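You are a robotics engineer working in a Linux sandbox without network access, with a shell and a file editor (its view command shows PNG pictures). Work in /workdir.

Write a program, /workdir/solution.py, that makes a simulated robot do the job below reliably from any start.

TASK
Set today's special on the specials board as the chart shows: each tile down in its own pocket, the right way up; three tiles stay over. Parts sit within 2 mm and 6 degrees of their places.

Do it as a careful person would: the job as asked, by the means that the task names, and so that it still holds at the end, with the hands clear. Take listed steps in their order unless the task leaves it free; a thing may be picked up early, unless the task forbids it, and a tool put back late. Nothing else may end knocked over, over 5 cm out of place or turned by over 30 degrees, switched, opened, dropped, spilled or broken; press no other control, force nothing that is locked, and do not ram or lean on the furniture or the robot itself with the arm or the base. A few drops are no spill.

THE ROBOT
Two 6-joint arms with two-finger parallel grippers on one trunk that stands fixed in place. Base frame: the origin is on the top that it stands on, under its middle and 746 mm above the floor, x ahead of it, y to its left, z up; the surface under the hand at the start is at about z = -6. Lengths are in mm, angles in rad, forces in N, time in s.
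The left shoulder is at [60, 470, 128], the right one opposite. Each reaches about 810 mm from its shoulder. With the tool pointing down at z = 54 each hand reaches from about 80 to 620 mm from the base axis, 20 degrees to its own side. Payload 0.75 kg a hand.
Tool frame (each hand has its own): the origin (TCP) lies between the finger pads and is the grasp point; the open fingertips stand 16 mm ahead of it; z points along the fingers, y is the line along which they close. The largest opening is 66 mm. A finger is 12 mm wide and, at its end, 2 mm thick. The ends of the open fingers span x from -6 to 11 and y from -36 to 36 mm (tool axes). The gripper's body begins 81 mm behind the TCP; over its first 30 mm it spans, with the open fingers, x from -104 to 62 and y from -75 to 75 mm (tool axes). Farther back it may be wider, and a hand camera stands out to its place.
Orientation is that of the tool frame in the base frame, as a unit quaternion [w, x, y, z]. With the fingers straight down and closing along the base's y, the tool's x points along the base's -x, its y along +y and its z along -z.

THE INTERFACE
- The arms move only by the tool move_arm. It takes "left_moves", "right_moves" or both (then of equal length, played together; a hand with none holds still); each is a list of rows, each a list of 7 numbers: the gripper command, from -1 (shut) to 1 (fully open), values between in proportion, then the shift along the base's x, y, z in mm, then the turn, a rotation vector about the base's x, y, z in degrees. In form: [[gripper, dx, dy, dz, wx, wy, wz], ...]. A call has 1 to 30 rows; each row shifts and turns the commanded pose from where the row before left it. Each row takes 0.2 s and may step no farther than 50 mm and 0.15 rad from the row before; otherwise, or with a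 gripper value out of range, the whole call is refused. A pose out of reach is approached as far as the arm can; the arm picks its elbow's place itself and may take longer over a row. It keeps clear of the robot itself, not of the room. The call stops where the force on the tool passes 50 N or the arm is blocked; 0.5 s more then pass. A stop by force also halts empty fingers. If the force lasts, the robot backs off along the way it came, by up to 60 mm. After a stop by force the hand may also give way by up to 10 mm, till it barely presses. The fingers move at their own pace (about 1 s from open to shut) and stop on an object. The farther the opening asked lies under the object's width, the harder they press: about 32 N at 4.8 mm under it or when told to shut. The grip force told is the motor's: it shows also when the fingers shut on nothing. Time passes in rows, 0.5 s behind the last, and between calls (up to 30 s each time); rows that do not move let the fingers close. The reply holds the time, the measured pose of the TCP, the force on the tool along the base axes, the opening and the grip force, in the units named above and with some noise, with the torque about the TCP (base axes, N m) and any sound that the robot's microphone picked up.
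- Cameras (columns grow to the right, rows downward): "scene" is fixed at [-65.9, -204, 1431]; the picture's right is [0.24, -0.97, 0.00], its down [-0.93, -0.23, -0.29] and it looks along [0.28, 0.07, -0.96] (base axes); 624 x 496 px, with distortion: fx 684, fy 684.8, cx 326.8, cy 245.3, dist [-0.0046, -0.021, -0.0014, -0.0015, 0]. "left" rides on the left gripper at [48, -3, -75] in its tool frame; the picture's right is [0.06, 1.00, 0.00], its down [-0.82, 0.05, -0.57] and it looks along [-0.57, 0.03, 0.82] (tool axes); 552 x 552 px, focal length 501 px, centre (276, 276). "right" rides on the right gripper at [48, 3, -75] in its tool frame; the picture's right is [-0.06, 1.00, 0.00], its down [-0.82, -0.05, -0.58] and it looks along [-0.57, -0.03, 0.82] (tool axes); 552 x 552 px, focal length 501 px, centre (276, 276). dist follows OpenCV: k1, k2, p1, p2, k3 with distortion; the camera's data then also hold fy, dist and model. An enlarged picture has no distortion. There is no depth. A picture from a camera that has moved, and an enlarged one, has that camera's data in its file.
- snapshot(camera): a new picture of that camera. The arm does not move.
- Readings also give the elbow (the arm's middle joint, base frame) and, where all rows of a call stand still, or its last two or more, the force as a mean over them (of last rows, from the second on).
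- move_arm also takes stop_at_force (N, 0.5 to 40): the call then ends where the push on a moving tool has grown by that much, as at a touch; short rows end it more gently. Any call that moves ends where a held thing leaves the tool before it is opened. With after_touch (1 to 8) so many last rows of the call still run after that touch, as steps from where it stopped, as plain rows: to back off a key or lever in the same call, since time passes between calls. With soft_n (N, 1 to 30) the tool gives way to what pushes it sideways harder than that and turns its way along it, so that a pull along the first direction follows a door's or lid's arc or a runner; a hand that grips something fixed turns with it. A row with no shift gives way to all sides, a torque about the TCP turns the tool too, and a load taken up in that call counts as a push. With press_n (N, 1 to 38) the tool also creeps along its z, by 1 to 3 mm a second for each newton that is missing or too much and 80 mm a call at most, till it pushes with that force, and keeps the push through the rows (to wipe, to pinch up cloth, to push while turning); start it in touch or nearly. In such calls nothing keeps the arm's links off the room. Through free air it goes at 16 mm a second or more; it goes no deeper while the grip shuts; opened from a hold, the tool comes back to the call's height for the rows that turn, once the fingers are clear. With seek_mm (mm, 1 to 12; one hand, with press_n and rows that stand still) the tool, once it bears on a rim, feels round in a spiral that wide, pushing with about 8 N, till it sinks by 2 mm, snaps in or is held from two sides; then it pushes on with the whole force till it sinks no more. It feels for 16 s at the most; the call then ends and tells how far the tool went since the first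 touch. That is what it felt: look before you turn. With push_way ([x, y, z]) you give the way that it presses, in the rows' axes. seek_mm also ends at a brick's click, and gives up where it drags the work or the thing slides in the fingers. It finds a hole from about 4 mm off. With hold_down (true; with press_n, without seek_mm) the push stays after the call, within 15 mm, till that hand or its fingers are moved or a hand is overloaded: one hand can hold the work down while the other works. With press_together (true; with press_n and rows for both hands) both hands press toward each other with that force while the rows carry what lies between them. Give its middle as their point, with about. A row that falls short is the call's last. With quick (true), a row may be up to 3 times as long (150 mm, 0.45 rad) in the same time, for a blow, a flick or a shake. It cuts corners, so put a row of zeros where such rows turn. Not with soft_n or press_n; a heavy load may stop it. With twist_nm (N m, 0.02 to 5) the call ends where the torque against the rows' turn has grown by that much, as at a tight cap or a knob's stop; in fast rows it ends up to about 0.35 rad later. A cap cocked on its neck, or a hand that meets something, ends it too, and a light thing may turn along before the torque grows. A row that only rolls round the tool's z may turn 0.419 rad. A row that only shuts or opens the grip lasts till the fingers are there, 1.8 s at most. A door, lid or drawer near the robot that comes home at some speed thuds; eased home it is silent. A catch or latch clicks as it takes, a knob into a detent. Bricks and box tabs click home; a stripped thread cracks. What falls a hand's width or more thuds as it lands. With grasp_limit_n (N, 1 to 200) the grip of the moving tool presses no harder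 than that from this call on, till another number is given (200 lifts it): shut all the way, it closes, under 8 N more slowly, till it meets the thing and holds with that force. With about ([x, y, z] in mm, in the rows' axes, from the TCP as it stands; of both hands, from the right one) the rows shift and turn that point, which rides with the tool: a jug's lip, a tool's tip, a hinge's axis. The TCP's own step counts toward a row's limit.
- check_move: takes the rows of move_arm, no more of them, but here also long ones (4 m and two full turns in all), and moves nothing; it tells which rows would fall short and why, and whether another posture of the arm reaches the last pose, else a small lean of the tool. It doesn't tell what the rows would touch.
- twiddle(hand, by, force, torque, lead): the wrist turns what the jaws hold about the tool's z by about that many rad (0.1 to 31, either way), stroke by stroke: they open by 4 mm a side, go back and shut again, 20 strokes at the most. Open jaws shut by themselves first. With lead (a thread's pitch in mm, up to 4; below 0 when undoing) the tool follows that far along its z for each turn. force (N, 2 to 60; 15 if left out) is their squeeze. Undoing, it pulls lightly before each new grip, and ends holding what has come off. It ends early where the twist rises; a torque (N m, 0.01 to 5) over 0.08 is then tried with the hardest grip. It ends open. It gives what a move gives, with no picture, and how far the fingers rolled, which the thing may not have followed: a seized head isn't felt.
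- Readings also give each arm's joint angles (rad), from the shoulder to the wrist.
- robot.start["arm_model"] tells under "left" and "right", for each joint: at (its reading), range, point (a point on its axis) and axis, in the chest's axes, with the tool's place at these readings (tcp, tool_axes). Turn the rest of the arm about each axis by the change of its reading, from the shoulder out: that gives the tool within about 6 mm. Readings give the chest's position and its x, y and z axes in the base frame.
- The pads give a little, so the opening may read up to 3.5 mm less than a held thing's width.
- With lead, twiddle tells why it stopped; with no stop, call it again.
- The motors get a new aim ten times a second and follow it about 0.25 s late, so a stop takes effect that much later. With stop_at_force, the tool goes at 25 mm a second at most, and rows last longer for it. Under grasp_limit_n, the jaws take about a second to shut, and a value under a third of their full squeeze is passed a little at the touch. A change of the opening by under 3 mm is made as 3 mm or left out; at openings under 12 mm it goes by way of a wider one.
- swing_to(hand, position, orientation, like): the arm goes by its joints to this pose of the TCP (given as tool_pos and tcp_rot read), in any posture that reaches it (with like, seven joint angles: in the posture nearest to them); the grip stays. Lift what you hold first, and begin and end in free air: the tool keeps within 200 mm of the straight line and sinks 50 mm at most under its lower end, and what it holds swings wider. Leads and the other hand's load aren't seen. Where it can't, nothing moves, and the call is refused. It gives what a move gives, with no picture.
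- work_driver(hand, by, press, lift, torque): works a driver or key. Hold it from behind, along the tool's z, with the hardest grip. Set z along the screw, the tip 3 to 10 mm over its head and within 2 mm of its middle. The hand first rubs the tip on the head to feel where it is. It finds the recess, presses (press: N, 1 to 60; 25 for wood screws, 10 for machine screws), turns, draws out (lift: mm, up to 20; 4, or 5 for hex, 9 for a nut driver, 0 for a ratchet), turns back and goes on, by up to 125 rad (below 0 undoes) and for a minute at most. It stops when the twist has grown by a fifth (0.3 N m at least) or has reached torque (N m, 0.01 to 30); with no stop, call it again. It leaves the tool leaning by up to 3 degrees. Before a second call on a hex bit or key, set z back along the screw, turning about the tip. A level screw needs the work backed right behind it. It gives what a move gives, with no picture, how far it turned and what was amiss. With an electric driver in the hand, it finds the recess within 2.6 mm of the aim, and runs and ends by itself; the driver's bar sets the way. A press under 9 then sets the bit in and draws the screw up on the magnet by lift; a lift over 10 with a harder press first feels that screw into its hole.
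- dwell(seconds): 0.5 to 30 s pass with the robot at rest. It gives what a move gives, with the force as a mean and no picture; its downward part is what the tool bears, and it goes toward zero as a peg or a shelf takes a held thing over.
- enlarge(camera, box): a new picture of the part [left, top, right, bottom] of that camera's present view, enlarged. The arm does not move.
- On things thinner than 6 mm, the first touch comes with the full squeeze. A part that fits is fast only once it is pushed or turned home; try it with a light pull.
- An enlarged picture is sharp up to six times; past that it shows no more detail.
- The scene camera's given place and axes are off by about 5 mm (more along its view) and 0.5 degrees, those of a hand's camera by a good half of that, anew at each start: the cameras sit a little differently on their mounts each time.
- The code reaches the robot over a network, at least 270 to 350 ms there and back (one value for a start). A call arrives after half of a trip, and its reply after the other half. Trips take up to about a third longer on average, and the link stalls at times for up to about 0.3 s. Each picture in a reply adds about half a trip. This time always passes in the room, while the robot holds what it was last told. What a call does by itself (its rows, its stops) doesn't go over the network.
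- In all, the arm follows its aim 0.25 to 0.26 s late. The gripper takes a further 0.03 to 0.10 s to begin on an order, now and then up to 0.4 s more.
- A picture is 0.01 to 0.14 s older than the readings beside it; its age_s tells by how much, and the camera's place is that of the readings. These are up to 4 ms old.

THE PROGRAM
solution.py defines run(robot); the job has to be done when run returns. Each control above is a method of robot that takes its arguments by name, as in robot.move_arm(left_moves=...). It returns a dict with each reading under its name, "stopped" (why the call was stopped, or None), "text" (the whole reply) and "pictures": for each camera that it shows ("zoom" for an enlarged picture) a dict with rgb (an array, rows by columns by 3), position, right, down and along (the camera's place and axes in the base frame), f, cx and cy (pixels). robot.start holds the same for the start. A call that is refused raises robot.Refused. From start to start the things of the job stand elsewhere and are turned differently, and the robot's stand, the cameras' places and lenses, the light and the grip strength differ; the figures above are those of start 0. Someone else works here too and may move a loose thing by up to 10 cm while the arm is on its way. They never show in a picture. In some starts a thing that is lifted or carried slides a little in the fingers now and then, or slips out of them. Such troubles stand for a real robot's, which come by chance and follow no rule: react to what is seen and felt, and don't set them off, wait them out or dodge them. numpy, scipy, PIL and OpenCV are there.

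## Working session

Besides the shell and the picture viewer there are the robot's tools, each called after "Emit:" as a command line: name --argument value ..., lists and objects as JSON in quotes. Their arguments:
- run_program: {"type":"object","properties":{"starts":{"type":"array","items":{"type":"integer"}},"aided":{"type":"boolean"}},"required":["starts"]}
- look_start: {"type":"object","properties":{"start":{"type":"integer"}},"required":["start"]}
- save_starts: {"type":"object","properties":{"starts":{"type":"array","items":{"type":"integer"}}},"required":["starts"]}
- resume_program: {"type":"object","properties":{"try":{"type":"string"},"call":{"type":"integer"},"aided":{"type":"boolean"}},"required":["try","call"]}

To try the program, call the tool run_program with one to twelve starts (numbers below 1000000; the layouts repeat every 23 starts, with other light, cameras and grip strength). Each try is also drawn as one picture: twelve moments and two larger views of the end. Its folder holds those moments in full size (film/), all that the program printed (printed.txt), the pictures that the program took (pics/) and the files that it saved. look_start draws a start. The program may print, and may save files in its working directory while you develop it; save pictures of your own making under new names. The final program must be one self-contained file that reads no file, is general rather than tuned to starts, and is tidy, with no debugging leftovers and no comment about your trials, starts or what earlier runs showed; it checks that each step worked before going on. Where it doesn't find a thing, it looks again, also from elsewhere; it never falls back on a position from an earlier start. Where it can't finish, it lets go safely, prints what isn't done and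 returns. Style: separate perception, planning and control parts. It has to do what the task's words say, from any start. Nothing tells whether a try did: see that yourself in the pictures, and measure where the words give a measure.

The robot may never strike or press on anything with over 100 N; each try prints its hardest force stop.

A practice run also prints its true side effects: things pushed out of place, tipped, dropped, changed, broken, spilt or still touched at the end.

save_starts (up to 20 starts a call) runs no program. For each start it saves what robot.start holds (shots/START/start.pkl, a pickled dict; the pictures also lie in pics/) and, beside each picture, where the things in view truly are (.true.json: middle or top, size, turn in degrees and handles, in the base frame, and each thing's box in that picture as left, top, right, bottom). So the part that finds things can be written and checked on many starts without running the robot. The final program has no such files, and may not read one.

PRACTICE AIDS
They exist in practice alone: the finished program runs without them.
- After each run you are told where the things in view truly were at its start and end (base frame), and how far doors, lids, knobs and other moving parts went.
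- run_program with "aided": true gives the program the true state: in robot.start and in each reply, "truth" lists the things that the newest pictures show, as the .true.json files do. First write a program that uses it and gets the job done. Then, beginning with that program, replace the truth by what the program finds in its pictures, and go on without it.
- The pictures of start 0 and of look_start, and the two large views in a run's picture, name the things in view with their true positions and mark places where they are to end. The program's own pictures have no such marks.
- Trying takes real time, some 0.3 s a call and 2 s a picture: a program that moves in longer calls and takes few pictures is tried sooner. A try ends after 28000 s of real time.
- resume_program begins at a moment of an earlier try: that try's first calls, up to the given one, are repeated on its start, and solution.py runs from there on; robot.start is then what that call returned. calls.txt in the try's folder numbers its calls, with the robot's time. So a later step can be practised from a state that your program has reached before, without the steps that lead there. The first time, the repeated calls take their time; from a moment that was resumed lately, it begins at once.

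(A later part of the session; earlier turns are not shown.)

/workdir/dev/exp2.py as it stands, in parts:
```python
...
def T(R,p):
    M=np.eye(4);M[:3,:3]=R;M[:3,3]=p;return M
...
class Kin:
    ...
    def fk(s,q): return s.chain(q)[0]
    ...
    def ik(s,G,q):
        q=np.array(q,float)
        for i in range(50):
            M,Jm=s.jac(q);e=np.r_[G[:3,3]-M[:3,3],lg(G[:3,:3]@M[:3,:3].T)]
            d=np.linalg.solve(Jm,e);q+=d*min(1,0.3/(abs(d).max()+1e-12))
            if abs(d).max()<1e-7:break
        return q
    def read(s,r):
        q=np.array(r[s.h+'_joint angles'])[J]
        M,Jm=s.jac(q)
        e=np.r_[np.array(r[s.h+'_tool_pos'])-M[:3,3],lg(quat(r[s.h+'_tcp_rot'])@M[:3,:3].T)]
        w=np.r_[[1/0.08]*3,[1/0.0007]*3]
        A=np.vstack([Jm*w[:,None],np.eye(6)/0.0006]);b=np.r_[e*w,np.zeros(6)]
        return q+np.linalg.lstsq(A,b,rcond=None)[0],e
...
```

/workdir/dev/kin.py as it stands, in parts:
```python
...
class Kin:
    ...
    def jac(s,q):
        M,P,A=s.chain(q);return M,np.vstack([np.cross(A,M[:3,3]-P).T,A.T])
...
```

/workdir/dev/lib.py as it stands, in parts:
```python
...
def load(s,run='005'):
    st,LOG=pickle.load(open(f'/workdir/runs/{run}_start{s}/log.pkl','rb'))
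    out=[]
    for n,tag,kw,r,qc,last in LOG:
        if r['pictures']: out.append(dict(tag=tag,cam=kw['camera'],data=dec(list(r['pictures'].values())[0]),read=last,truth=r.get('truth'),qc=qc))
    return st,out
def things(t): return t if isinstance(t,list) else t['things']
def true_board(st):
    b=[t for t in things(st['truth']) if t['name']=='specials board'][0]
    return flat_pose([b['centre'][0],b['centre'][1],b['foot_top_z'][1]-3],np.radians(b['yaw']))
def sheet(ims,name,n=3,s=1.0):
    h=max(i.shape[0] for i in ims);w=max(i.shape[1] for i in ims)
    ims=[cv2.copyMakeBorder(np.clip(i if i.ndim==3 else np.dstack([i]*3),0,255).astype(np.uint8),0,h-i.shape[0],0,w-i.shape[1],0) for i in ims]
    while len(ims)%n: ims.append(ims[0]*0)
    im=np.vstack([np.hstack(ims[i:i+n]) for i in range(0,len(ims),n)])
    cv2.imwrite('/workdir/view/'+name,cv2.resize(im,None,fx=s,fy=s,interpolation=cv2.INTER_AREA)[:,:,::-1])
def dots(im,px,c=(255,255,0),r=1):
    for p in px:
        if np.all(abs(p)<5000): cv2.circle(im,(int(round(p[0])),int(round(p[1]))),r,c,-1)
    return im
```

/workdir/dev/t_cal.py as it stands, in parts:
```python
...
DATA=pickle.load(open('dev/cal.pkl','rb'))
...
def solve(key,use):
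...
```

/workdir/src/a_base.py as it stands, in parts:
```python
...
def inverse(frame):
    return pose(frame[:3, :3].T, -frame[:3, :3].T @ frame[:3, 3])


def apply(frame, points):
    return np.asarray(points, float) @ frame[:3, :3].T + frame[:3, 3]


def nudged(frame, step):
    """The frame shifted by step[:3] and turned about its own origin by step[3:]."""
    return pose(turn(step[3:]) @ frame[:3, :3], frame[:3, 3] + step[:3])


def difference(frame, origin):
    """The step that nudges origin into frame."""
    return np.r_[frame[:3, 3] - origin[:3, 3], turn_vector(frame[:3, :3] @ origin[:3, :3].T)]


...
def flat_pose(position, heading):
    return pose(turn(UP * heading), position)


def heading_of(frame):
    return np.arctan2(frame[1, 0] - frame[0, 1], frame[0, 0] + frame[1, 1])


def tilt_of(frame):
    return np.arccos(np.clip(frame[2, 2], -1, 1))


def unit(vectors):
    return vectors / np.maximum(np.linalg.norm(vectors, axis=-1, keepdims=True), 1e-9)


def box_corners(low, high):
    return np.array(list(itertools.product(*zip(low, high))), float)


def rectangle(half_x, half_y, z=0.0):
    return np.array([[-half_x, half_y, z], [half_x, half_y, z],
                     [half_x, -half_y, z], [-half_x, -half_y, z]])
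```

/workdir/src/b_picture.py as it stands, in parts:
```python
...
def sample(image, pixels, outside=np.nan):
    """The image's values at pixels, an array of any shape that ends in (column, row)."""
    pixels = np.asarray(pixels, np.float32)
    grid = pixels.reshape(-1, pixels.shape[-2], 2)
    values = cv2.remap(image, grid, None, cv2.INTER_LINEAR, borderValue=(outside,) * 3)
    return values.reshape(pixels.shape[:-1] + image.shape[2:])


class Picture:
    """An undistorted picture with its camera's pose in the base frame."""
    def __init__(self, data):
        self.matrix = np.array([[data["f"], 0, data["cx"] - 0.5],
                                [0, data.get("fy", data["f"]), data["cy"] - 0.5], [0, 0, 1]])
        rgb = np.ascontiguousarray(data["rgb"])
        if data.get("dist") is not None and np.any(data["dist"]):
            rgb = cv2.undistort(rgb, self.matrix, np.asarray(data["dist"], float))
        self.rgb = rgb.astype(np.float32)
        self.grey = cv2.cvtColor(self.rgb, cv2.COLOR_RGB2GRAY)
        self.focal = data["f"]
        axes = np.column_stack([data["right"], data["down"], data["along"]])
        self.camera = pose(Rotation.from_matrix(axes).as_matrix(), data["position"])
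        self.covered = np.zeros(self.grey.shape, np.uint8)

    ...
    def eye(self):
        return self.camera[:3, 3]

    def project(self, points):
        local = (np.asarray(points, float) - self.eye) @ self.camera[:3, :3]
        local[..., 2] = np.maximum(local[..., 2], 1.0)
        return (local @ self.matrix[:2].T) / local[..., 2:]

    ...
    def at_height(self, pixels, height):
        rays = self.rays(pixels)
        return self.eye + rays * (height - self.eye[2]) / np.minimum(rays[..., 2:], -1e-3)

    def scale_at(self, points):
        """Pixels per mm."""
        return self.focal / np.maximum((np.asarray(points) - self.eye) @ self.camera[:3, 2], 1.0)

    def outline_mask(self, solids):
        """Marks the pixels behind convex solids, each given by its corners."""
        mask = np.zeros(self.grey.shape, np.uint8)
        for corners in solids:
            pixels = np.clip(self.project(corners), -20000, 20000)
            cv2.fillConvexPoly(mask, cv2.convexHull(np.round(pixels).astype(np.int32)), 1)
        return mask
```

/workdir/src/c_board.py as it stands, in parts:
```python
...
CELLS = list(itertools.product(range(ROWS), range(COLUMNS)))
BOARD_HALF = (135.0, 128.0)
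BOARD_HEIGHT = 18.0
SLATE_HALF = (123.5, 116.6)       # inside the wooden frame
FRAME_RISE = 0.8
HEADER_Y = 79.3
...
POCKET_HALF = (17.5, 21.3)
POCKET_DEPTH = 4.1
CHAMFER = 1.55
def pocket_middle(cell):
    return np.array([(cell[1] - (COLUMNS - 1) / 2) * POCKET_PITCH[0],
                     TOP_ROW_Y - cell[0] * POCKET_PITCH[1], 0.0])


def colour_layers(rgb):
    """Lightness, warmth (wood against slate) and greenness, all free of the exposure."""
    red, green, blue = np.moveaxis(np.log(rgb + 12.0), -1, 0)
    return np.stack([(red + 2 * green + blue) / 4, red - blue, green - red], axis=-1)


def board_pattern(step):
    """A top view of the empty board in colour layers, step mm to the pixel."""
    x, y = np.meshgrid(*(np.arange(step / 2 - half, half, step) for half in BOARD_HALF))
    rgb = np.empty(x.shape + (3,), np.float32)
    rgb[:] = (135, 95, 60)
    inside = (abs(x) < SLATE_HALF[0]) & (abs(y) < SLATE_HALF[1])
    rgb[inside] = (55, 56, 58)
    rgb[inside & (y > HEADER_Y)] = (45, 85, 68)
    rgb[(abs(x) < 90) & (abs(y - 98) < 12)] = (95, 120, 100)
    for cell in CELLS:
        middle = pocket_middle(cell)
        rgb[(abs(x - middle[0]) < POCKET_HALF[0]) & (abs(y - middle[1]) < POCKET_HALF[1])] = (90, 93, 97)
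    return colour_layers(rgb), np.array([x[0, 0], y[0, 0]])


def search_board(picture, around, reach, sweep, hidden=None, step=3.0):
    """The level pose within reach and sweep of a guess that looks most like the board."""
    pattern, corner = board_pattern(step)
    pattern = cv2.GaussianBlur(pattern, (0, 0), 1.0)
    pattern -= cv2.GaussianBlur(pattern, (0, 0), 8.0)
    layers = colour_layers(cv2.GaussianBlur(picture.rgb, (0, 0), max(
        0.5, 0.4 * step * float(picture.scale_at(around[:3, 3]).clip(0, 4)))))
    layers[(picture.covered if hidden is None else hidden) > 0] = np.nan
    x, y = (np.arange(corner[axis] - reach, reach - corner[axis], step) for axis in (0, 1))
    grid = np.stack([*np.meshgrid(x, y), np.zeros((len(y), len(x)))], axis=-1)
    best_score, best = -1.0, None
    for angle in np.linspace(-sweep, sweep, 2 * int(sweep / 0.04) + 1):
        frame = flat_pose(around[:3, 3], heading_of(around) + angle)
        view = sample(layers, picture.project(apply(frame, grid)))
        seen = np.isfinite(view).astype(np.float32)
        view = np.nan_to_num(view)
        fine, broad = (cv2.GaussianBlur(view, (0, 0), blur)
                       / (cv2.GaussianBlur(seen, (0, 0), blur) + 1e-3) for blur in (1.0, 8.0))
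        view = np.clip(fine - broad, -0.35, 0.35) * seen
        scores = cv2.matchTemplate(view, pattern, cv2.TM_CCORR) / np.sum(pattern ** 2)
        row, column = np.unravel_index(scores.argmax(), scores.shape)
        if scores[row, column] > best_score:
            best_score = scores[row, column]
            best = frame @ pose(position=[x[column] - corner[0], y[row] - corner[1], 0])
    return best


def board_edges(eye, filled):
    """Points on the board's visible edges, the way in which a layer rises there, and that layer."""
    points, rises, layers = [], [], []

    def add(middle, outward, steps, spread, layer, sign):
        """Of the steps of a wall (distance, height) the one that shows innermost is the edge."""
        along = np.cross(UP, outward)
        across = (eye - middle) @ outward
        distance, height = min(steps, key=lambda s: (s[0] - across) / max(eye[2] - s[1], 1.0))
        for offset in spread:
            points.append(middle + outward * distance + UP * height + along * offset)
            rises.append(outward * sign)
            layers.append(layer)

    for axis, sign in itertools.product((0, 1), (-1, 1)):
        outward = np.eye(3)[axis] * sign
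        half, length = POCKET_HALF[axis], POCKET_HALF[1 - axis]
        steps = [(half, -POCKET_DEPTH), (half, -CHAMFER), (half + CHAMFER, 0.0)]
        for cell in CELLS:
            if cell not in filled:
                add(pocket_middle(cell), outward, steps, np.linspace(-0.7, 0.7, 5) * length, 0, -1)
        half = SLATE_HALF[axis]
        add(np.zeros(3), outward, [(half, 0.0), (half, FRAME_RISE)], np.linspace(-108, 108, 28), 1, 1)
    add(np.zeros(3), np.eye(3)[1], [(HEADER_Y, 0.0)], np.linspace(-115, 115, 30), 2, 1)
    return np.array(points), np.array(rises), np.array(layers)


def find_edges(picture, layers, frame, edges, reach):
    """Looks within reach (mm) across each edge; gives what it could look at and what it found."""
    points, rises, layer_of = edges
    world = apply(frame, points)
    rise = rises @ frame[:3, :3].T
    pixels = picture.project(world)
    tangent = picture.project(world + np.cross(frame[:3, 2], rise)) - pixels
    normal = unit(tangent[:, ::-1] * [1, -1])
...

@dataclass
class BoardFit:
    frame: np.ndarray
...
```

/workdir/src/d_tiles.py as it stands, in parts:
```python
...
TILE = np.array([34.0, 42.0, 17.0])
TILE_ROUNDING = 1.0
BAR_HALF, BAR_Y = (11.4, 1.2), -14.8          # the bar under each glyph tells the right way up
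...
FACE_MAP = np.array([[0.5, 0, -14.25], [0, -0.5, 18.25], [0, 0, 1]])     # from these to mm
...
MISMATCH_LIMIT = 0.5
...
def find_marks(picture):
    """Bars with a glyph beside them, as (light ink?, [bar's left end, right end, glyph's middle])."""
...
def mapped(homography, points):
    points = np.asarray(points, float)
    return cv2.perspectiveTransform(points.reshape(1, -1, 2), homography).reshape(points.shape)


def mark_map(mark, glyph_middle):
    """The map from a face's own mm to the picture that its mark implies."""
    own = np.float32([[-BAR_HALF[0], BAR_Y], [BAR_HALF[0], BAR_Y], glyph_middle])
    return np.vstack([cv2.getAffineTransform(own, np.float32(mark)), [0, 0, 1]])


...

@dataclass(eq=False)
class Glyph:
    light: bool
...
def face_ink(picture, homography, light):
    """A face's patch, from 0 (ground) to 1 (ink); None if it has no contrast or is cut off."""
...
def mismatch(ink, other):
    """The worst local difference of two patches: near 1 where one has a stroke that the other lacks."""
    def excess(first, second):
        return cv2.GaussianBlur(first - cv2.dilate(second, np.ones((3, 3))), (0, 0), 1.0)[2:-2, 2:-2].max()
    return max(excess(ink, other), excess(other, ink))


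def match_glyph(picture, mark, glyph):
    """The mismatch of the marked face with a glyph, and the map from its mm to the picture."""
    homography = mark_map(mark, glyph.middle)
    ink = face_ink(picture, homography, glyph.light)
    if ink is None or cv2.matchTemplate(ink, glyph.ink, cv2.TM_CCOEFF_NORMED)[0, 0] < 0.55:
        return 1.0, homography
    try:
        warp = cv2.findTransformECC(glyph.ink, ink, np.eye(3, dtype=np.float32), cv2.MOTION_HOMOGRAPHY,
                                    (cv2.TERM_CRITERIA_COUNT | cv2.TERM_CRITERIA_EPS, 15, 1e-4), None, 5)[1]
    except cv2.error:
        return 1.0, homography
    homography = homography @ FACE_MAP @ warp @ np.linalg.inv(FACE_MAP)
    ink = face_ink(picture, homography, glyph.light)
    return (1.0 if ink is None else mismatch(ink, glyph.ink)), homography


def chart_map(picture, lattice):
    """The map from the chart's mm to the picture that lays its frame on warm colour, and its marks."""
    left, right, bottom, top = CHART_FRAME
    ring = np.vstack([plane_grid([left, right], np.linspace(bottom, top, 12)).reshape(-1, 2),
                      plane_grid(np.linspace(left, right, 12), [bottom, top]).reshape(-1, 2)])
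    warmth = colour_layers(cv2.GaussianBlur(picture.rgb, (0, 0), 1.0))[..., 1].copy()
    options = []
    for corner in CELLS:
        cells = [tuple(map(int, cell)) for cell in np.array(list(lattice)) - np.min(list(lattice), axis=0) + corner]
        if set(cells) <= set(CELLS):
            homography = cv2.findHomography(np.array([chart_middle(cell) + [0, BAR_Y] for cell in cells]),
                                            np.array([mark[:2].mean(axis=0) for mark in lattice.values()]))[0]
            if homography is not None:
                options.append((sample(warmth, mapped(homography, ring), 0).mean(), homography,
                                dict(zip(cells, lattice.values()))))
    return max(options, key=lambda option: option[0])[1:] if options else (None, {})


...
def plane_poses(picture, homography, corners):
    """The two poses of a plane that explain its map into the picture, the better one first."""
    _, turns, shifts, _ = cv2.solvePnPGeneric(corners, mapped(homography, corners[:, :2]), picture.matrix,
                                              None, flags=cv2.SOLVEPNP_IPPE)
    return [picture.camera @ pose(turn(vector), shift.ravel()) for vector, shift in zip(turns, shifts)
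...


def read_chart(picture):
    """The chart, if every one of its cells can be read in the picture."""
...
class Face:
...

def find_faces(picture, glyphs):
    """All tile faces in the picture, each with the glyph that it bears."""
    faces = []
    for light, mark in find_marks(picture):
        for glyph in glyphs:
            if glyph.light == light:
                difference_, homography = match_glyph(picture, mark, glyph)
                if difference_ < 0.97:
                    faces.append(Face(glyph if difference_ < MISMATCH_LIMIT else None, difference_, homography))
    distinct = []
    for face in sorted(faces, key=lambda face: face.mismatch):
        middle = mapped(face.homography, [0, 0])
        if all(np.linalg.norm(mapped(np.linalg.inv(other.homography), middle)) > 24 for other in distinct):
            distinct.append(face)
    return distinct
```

View /workdir/view/a.png

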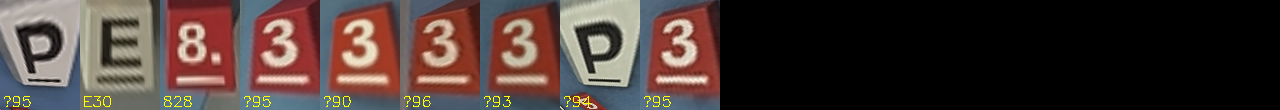

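```bash
cd /workdir; python3 - <<'E'
s=open('src/c_board.py').read()
a=s.index("def board_edges");s=s[:a]+'''def board_edges(eye, filled):
    """The edges of the empty pockets, the frame and the header, as seen from the eye."""
    edges = []

    def add(middle, outward, steps, offsets, layer, sign):
        """Of a wall's steps (distance, height) the one that shows innermost makes the edge."""
        along = np.cross(UP, outward)
        across = (eye - middle) @ outward
        distance, height = min(steps, key=lambda step: (step[0] - across) / max(eye[2] - step[1], 1.0))
        edges.extend((middle + outward * distance + UP * height + along * offset,
                      along, outward * sign, layer, 1.0) for offset in offsets)

    for axis, sign in itertools.product((0, 1), (-1, 1)):
        outward = np.eye(3)[axis] * sign
        half = POCKET_HALF[axis]
        wall = [(half, -POCKET_DEPTH), (half, -CHAMFER), (half + CHAMFER, 0.0)]
        for cell in CELLS:
            if cell not in filled:
                add(pocket_middle(cell), outward, wall,
                    np.linspace(-0.7, 0.7, 5) * POCKET_HALF[1 - axis], LIGHTNESS, -1)
        wall = [(SLATE_HALF[axis], 0.0), (SLATE_HALF[axis], FRAME_RISE)]
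        add(np.zeros(3), outward, wall, np.linspace(-108, 108, 37), WARMTH, 1)
    add(np.zeros(3), np.eye(3)[1], [(HEADER_Y, 0.0)], np.linspace(-115, 115, 39), GREENNESS, 1)
    return edges


def fit_board(picture, guess, spread, filled=(), solids=(), reach=14.0):
    """Refines the board's pose, leaving out the filled pockets and what the solids hide."""
    layers = colour_layers(cv2.GaussianBlur(picture.rgb, (0, 0), 1.0))
    layers[picture.hidden_by(solids)] = np.nan
    return fit_edges(picture, layers, lambda eye: board_edges(eye, filled), guess, spread,
                     np.geomspace(reach, 1.5, 5))

'''
s=s.replace("reach, sweep, hidden=None, step=3.0","reach, sweep, solids=(), step=3.0").replace("layers[(picture.covered if hidden is None else hidden) > 0] = np.nan","layers[picture.hidden_by(solids)] = np.nan")
a=s.index("def colour_layers");b=s.index("def board_pattern");cl=s[a:b];s=s[:a]+s[b:]
open('src/c_board.py','w').write(s)
s=open('src/b_picture.py').read()
a=s.index("    def outline_mask")
s=s[:a]+'''    def hidden_by(self, solids):
        """The pixels behind the fingers or behind convex solids, each given by its corners."""
        mask = np.zeros(self.grey.shape, np.uint8)
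        for corners in (*self.fingers, *solids):
            if ((corners - self.eye) @ self.camera[:3, 2]).min() > 1:
                cv2.fillConvexPoly(mask, cv2.convexHull(np.round(self.project(corners)).astype(np.int32)), 1)
        return mask > 0


LIGHTNESS, WARMTH, GREENNESS, ANY_COLOUR = range(4)


'''+cl+'''def find_edges(picture, layers, points, tangents, rises, layer_of, reach):
    """Looks up to reach (mm) across each edge: which are in view, which found, where, and across."""
    pixels = picture.project(points)
    tangent = picture.project(points + tangents) - pixels
    normal = unit(tangent[:, ::-1] * [1, -1])
    scale = np.sum((picture.project(points + rises) - pixels) * normal, axis=1)
    normal *= np.sign(scale)[:, None]
    span = np.clip(abs(scale) * reach, 3.0, 60.0)[:, None]
    offsets = np.arange(-int(span.max()) - 2, int(span.max()) + 3)
    lines = (pixels[:, None, None] + normal[:, None, None] * offsets[:, None]
             + tangent[:, None, None] * np.linspace(-2, 2, 5)[:, None, None])
    slopes = np.gradient(sample(layers, lines).mean(axis=1), axis=1)
    slopes = np.concatenate([slopes, np.linalg.norm(slopes, axis=2, keepdims=True)], axis=2)
    each = np.arange(len(points))
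    slope = slopes[each, :, layer_of]
    in_view = np.isfinite(slope[:, abs(offsets) <= 3]).all(axis=1)
    peaks = (slope > np.roll(slope, 1, axis=1)) & (slope >= np.roll(slope, -1, axis=1)) & (abs(offsets) <= span)
    slope = np.nan_to_num(slope)
    at = np.argmax(slope * peaks * (1 - 0.6 * (offsets / span) ** 2), axis=1)
    before, peak, after = (slope[each, at + k] for k in (-1, 0, 1))
    found = in_view & peaks[each, at] & (peak > 0.02)
    offset = offsets[at] + 0.5 * (after - before) / np.maximum(2 * peak - before - after, 1e-6)
    return in_view, found, pixels + normal * offset[:, None], normal


def pixel_jacobian(picture, points, origin):
    """How the points' pixels move as their frame, at origin, is nudged: n x 2 x 6."""
    rotation = picture.camera[:3, :3]
    local = (points - picture.eye) @ rotation
    depth = np.maximum(local[:, 2], 1.0)[:, None, None]
    shift = (rotation.T[:2] - local[:, :2, None] / depth * rotation.T[2]) * picture.focal / depth
    return np.concatenate([shift, np.cross((points - origin)[:, None], shift)], axis=2)


@dataclass
class Fit:
    frame: np.ndarray
    support: float            # the share of the edge points in view that were found in their places
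    count: int
    information: np.ndarray   # the pose's inverse covariance, from the picture alone


def fit_edges(picture, layers, edges_from, guess, spread, reaches):
    """Refines a thing's pose on its edges; spread tells per axis how far the guess may be off.

    edges_from(eye) lists (point, tangent, way in which the layer rises, layer, weight).
    """
    prior = np.diag(1 / np.square(spread))
    frame = guess
    for reach in reaches:
        points, tangents, rises, layer_of, weights = map(np.array, zip(*edges_from(apply(inverse(frame), picture.eye))))
        in_view, found, pixels, normal = find_edges(picture, layers, apply(frame, points), tangents @ frame[:3, :3].T,
                                                    rises @ frame[:3, :3].T, layer_of, reach)
        if found.sum() < 10:
            return None
        points, pixels, normal, weights = points[found], pixels[found], normal[found], weights[found]
        scale = picture.scale_at(apply(frame, points))
        noise = 1.0 + 0.25 * scale
        for tolerance in np.array([1.0, 0.6, 0.4, 0.25, 0.2, 0.2]) * reach:
            world = apply(frame, points)
            miss = np.sum((pixels - picture.project(world)) * normal, axis=1)
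            slopes = np.einsum("ni,nij->nj", normal, pixel_jacobian(picture, world, frame[:3, 3]))
            weight = weights / (noise * (1 + (miss / np.maximum(tolerance * scale, 1.0)) ** 2)) ** 2
            information = slopes.T @ (slopes * weight[:, None])
            pull = slopes.T @ (weight * miss) + prior @ difference(guess, frame)
            frame = nudged(frame, np.linalg.solve(information + prior, pull))
    count = int(np.sum(abs(miss) < noise))
    return Fit(frame, count / in_view.sum(), count, information)

'''
s=s.replace("self.covered = np.zeros(self.grey.shape, np.uint8)","self.fingers = []")
open('src/b_picture.py','w').write(s)
s=open('src/d_tiles.py').read()
a=s.index("def match_glyph");b=s.index("def chart_map")
s=s[:a]+'''def match_glyph(picture, mark, glyph):
    """The marked face, with the glyph if it bears it; None if it isn't even alike."""
    homography = mark_map(mark, glyph.middle)
    ink = face_ink(picture, homography, glyph.light)
    likeness = 0 if ink is None else cv2.matchTemplate(ink, glyph.ink, cv2.TM_CCOEFF_NORMED)[0, 0]
    if likeness < 0.5:
        return None
    criteria = (cv2.TERM_CRITERIA_COUNT | cv2.TERM_CRITERIA_EPS, 20, 1e-4)
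    try:
        warp = cv2.findTransformECC(glyph.ink, ink, np.eye(3, dtype=np.float32),
                                    cv2.MOTION_HOMOGRAPHY, criteria, None, 5)[1]
    except cv2.error:
        warp = np.eye(3)
    aligned = homography @ FACE_MAP @ warp @ np.linalg.inv(FACE_MAP)
    ink = face_ink(picture, aligned, glyph.light)
    if ink is not None and mismatch(ink, glyph.ink) < MISMATCH_LIMIT:
        return Face(glyph, mismatch(ink, glyph.ink), aligned)
    return Face(None, 2 - likeness, homography) if likeness > 0.62 else None


'''+s[b:]
a=s.index("@dataclass(eq=False)\nclass Face");b=s.index("def find_faces");fc=s[a:b];s=s[:a]
s=s.replace("@dataclass\nclass Chart",fc+"@dataclass\nclass Chart")
s+='''def find_faces(picture, glyphs, solids=()):
    """All tile faces in the picture but those on or behind the solids."""
    hidden = picture.hidden_by(solids)
    faces = [match_glyph(picture, mark, glyph) for light, mark in find_marks(picture) for glyph in glyphs
             if glyph.light == light and not hidden[int(mark[2, 1]), int(mark[2, 0])]]
    distinct = []
    for face in sorted(filter(None, faces), key=lambda face: face.mismatch):
        middle = mapped(face.homography, [0, 0])
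        if all(np.linalg.norm(mapped(np.linalg.inv(other.homography), middle)) > 24 for other in distinct):
            distinct.append(face)
    return distinct


def level_pose(picture, face, height):
    """The pose of a face that is taken to lie level at a height."""
    middle, left, right = picture.at_height(mapped(face.homography, [[0, 0], [-10, 0], [10, 0]]), height)
    return flat_pose(middle, np.arctan2(*(right - left)[1::-1]))


def tile_corners(frame, margin=0.0):
    return apply(frame, box_corners(-TILE * [0.5, 0.5, 1] - margin, TILE * [0.5, 0.5, 0] + margin))


def tile_edges(eye):
    """The outline of a tile, the creases between its visible faces and the edges of its bar."""
    edges = []
    axes = np.eye(3)
    half = TILE / 2 - TILE_ROUNDING
    for axis, first, second in itertools.product(range(3), (-1, 1), (-1, 1)):
        normals = np.array([axes[axis - 1] * first, axes[axis - 2] * second])
        middle = normals.sum(axis=0) * half - UP * TILE[2] / 2
        view = unit((eye - middle) * (1 - axes[axis]))
        widths = (normals @ view) * TILE[[axis - 2, axis - 1]]
        across = np.cross(axes[axis], view)
        if widths.min() > 3:
            outward, weight = unit(normals.sum(axis=0)), 0.3
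        elif widths.max() > 3 and widths.min() < 0:
            outward, weight = across * np.sign(across @ normals.sum(axis=0)), 1.0
        else:
            continue
        edges.extend((middle + outward * TILE_ROUNDING + axes[axis] * offset, axes[axis] / 2, across, ANY_COLOUR, weight)
                     for offset in np.linspace(2.5 - half[axis], half[axis] - 2.5, int(half[axis] * 0.8)))
    for sign in (-1, 1):
        edges.extend((np.array([x, BAR_Y + sign * BAR_HALF[1], 0]), axes[0] / 2, axes[1] * sign, 1, 0.5)
                     for x in np.linspace(-9, 9, 7))
        edges.append((np.array([sign * BAR_HALF[0], BAR_Y, 0]), axes[1] / 4, axes[0] * sign, 1, 2.0))
    return edges


def fit_tile(picture, guess, light, solids=()):
    """Refines a tile's pose; light tells whether its ink is lighter than its ground."""
    layers = cv2.GaussianBlur(picture.rgb, (0, 0), 1.0) / (-100 if light else 100)
    layers[picture.hidden_by(solids)] = np.nan
    return fit_edges(picture, layers, tile_edges, guess, [15, 15, 15, 0.3, 0.3, 0.3], (3.0, 2.0, 1.2, 1.0))


def measure_tile(picture, face):
    """The pose of the tile with this face, from a close picture; None if its edges don't show."""
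    guesses = plane_poses(picture, face.homography, rectangle(11, 15))
    if not guesses:
        return None
    guesses = [guesses[0], level_pose(picture, face, guesses[0][2, 3]), guesses[-1]]
    fits = [fit_tile(picture, guess, face.glyph.light) for guess in guesses if tilt_of(guess) < 1.2]
    best = max(filter(None, fits), key=lambda fit: fit.support, default=None)
    return best if best and best.support > 0.6 and best.count > 35 else None

'''
open('src/d_tiles.py','w').write(s)
E
cat > dev/t_tile.py <<'E'
__name__='x'
exec(open('/workdir/dev/t_cal.py').read())
TXT=['REUBEN','ON RYE',' $850 ']
if not os.path.exists('dev/calres.pkl'): pickle.dump({k:solve(k,['board','off','mount'])[0] for k in DATA},open('dev/calres.pkl','wb'))
CR=pickle.load(open('dev/calres.pkl','rb'));ims=[];E=[]
for s in (0,6,11,13,21,8):
    st,P=load(s);ch=next(filter(None,(read_chart(Picture(e['data'])) for e in P if 'chart' in e['tag'])))
    nm={g:TXT[c[0]][c[1]] for c,g in ch.cells.items()};nm[None]='?'
    for e in P:
        if e['tag']!='tile':continue
        p=Picture(e['data']);K,mount,_,B=DATA[s,e['cam']];d=CR[s,e['cam']]
        p.camera=K.fk(K.ik(p.camera@inverse(mount),K.read(e['read'])[0])+d['off'])@nudged(mount,d['mount'])
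        for f in find_faces(p,ch.glyphs):
            if not f.glyph or np.linalg.norm(mapped(f.homography,[0,0])-[276,150])>170:continue
            t=time.time();m=measure_tile(p,f);t=time.time()-t
            if not m: print(s,nm[f.glyph],'NOFIT');continue
            c=apply(m.frame,[0,0,-8.5]);tr=min(things(e['truth']),key=lambda t:np.linalg.norm(c-t['centre']))
            er=np.r_[c-tr['centre']-d['board'][:3],(np.degrees(heading_of(m.frame))-tr['yaw']+180)%360-180,np.degrees(tilt_of(m.frame))-tr['tilt'],m.support]
            if abs(er[:2]).max()>20:continue
            E.append(er)
            if tr['tilt'] or abs(er[2])>2 or abs(er[4])>2:
                print(s,nm[f.glyph],er,tr['tilt'],round(np.linalg.norm(c-p.eye)),round(t,2))
                im=cv2.resize(p.rgb,None,fx=1.5,fy=1.5);dots(im,p.project(apply(m.frame,[x[0] for x in tile_edges(apply(inverse(m.frame),p.eye))]))*1.5+.25,(255,0,255));ims.append(cv2.getRectSubPix(im,(220,220),tuple(p.project(c)*1.5)))
print(len(E),np.mean(E,0),np.std(E,0));sheet(ims[:21],'a.png',7)
E
python3 dev/t_tile.py
```

```text
0 E [-0.07 -1.45 -0.53  0.27  2.72  1.  ] 0 195 0.03
0 O [ 0.72 -0.52 -2.88 -0.26 -0.12  1.  ] 15 202 0.03
0 R [-1.7   0.27  0.48 -0.5   1.62  0.98] 14 182 0.03
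6 E [-2.35  1.19  0.31 -0.77  2.15  0.97] 19 194 0.03
6 E [-2.27  0.37 -2.3   0.44  0.4   0.99] 0 194 0.03
6 O [-3.67 -0.17 -2.23  0.99  0.42  1.  ] 0 201 0.03
6 U [ 1.44 -1.1  -3.37  0.34  1.04  1.  ] 0 191 0.03
6 B [ 2.53  2.25 -2.27  1.22  0.8   1.  ] 0 187 0.03
6 N [ 3.41 -1.56 -3.82  0.75  0.7   1.  ] 0 190 0.03
6 R [ 4.15  2.87 -2.59  0.78  1.15  1.  ] 0 191 0.03
6 E [ 2.79  0.86 -3.07  0.73  2.45  0.99] 0 192 0.03
11 N [-1.58  0.2  -2.03  0.07  0.67  1.  ] 0 188 0.03
13 R [ 4.97  0.86 -3.73 -0.69  0.59  1.  ] 0 199 0.03
13 E [ 4.2  -2.42 -3.62 -0.65  2.75  1.  ] 0 194 0.03
13 E [ 2.92 -1.05 -2.99 -0.22  0.9   1.  ] 0 191 0.03
13 N [ 2.24 -1.89 -2.79 -0.05  1.07  1.  ] 0 190 0.03
13 O [ 4.05  1.49 -3.77 -0.7  -0.86  1.  ] 18 200 0.03
13 U [ 1.3   0.26 -2.43 -0.64  0.6   1.  ] 0 189 0.03
13 N [ 0.25  0.91 -2.11 -0.13  0.75  1.  ] 0 193 0.03
21 E [-2.61  2.86 -1.1   0.11  2.39  0.99] 15 190 0.03
21 R [-4.37 -4.34 -1.28 -1.89 -0.56  1.  ] 18 188 0.03
8 O [-2.26 -2.06 -2.03  1.87  0.06  1.  ] 18 202 0.02
8 Y [ 1.01  0.44 -2.79  1.13  0.55  1.  ] 0 196 0.03
8 N [ 0.38  0.53 -2.43  0.1   0.8   1.  ] 0 191 0.03
8 R [-1.97  0.25 -0.61 -0.23 -1.04  0.94] 16 182 0.03
64 [-0.07 -0.04 -1.29 -0.08  0.87  0.99] [2.41 1.47 1.22 0.62 0.68 0.02]
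```

View /workdir/view/a.png

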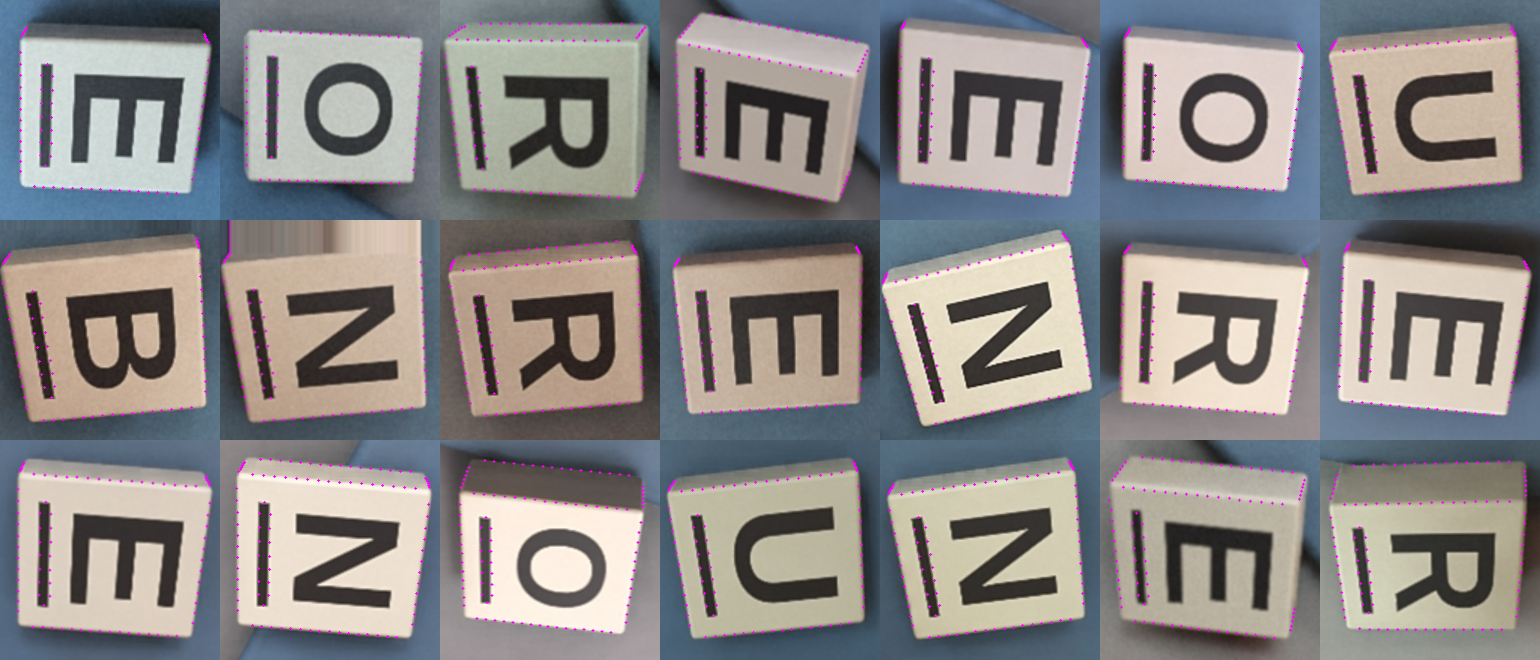

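```bash
cd /workdir; sed -i 's/^BOARD_HEIGHT = 18.0/BOARD_HEIGHT = 20.0/' src/c_board.py; sed -i "s/b\['foot_top_z'\]\[1\]-3/b['foot_top_z'][1]-1/" dev/lib.py
cat > dev/fr2.py <<'E'
import pickle,sys;sys.path.insert(0,'dev')
from kin import *
np.set_printoptions(suppress=True,linewidth=200,formatter={'float':'{:7.2f}'.format})
st,LOG=pickle.load(open('runs/004_start0/log.pkl','rb'))
for h in ['left','right']:
    K=Kin(st,h);E=[];TQ=[]
    for n,t,kw,r,c in LOG:
        if h+'_moves' not in kw or not t: continue
        q,e=K.read(r);qc=K.ik(T(c[h][1],c[h][0]),q)
        Jm=K.jac(q)[1];tq=Jm.T@np.r_[np.array(r[h+'_contact_force'])/1e3,r[h+'_torque']]
        E.append(qc-q);TQ.append(-tq)
    E=np.array(E);TQ=np.array(TQ)
    A=np.c_[E-E.mean(0),np.ones(len(E))];S=np.linalg.lstsq(A,TQ,rcond=None)[0]
    print(q);print(S.T);print('res',(TQ-A@S).std(0));print('sd',E.std(0)*1e3);print(TQ.min(0),TQ.max(0))
E
python3 dev/fr2.py
```

```text
[   0.97    0.71    1.01    0.02    1.47   -0.60]
[[  76.35    1.03    7.38  -70.12    1.93  -59.21   -0.04]
 [ -36.46   48.15  221.83 -128.02  190.45   46.93   -0.43]
 [-103.31  -74.68  371.05 -225.97  387.97  145.12   -0.08]
 [  32.09    1.67   -1.71  -21.56   -5.37  -17.82    0.07]
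 [ -72.98  -97.15  227.56 -103.34  268.85  104.62    0.16]
 [   8.55    1.30    1.07  -10.12    3.57    8.12    0.00]]
res [   0.26    0.41    0.71    0.10    0.47    0.02]
sd [   3.46    8.61    8.16    0.29    2.34    3.16]
[  -0.79   -2.62   -4.39   -0.16   -3.32   -0.11] [   0.60    1.71    4.24    0.35    3.43    0.13]
[   0.91    0.56    1.28    0.02    1.34   -0.66]
[[  25.81   -6.58    2.47 -144.91    3.20   23.60   -0.00]
 [  32.42   38.90  177.29  129.40  115.31  -47.87   -0.27]
 [ 118.94 -105.26  317.08  314.60  243.22 -152.34    0.03]
 [  22.39   -2.11   -2.78  -41.27   -2.65    8.39    0.00]
 [  69.71 -105.23  167.47  190.28  154.66  -86.92    0.15]
 [  15.78    0.15   -0.57   34.94   -2.83    1.44    0.01]]
res [   0.23    0.30    0.55    0.10    0.33    0.02]
sd [   3.11    7.59    7.78    0.33    2.34    2.90]
[  -0.56   -2.40   -4.03   -0.29   -2.59   -0.13] [   0.63    1.63    3.92    0.27    2.85    0.11]
```

```bash
cd /workdir && ls -la . src dev && wc -l src/*
```

```text
.:
total 48
drwxr-xr-x  9 agent agent 4096 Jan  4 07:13 .
drwxr-xr-x 22 root  root  4096 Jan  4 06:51 ..
drwxr-xr-x  2 agent agent 4096 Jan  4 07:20 dev
drwxr-xr-x  2 agent agent 4096 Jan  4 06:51 pics
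drwxr-xr-x  9 agent agent 4096 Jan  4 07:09 runs
drwxr-xr-x 25 agent agent 4096 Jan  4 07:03 shots
-rw-r--r--  1 agent agent 5672 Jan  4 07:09 solution.py
drwxr-xr-x  2 agent agent 4096 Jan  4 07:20 src
drwxr-xr-x  3 agent agent 4096 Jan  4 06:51 start0
drwxr-xr-x  2 agent agent 4096 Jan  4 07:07 view

dev:
total 14644
drwxr-xr-x 2 agent agent     4096 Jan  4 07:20 .
drwxr-xr-x 9 agent agent     4096 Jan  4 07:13 ..
-rw-r--r-- 1 agent agent    89990 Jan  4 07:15 cal.pkl
-rw-r--r-- 1 agent agent    10286 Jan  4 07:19 calres.pkl
-rw-r--r-- 1 agent agent     4093 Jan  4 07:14 corners.pkl
-rw-r--r-- 1 agent agent     5672 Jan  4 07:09 exp2.py
-rw-r--r-- 1 agent agent 14626549 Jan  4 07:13 fing.pkl
-rw-r--r-- 1 agent agent   126579 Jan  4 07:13 fits.pkl
-rw-r--r-- 1 agent agent    39132 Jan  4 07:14 fits2.pkl
-rw-r--r-- 1 agent agent      644 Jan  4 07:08 fr.py
-rw-r--r-- 1 agent agent      733 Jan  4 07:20 fr2.py
-rw-r--r-- 1 agent agent     1126 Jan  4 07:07 geo0.py
-rw-r--r-- 1 agent agent     1697 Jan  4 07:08 kin.py
-rw-r--r-- 1 agent agent     1509 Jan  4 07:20 lib.py
-rw-r--r-- 1 agent agent      540 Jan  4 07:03 montage.py
-rw-r--r-- 1 agent agent      991 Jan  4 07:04 stats.py
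-rw-r--r-- 1 agent agent      336 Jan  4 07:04 stats2.py
-rw-r--r-- 1 agent agent     2091 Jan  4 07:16 t_art.py
-rw-r--r-- 1 agent agent      832 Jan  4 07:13 t_board.py
-rw-r--r-- 1 agent agent     3017 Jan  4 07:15 t_cal.py
-rw-r--r-- 1 agent agent     1042 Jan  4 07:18 t_chart.py
-rw-r--r-- 1 agent agent     1052 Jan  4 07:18 t_faces.py
-rw-r--r-- 1 agent agent      399 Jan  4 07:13 t_fing.py
-rw-r--r-- 1 agent agent     1941 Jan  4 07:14 t_fing2.py
-rw-r--r-- 1 agent agent     1042 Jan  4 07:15 t_fing3.py
-rw-r--r-- 1 agent agent     1932 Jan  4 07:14 t_geo.py
-rw-r--r-- 1 agent agent     1683 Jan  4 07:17 t_hull.py
-rw-r--r-- 1 agent agent     1770 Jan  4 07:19 t_tile.py

src:
total 44
drwxr-xr-x 2 agent agent  4096 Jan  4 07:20 .
drwxr-xr-x 9 agent agent  4096 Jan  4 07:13 ..
-rw-r--r-- 1 agent agent  2494 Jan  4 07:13 a_base.py
-rw-r--r-- 1 agent agent  6890 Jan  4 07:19 b_picture.py
-rw-r--r-- 1 agent agent  4718 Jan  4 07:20 c_board.py
-rw-r--r-- 1 agent agent 14319 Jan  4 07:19 d_tiles.py
   86 src/a_base.py
  138 src/b_picture.py
   99 src/c_board.py
  293 src/d_tiles.py
  616 total
```

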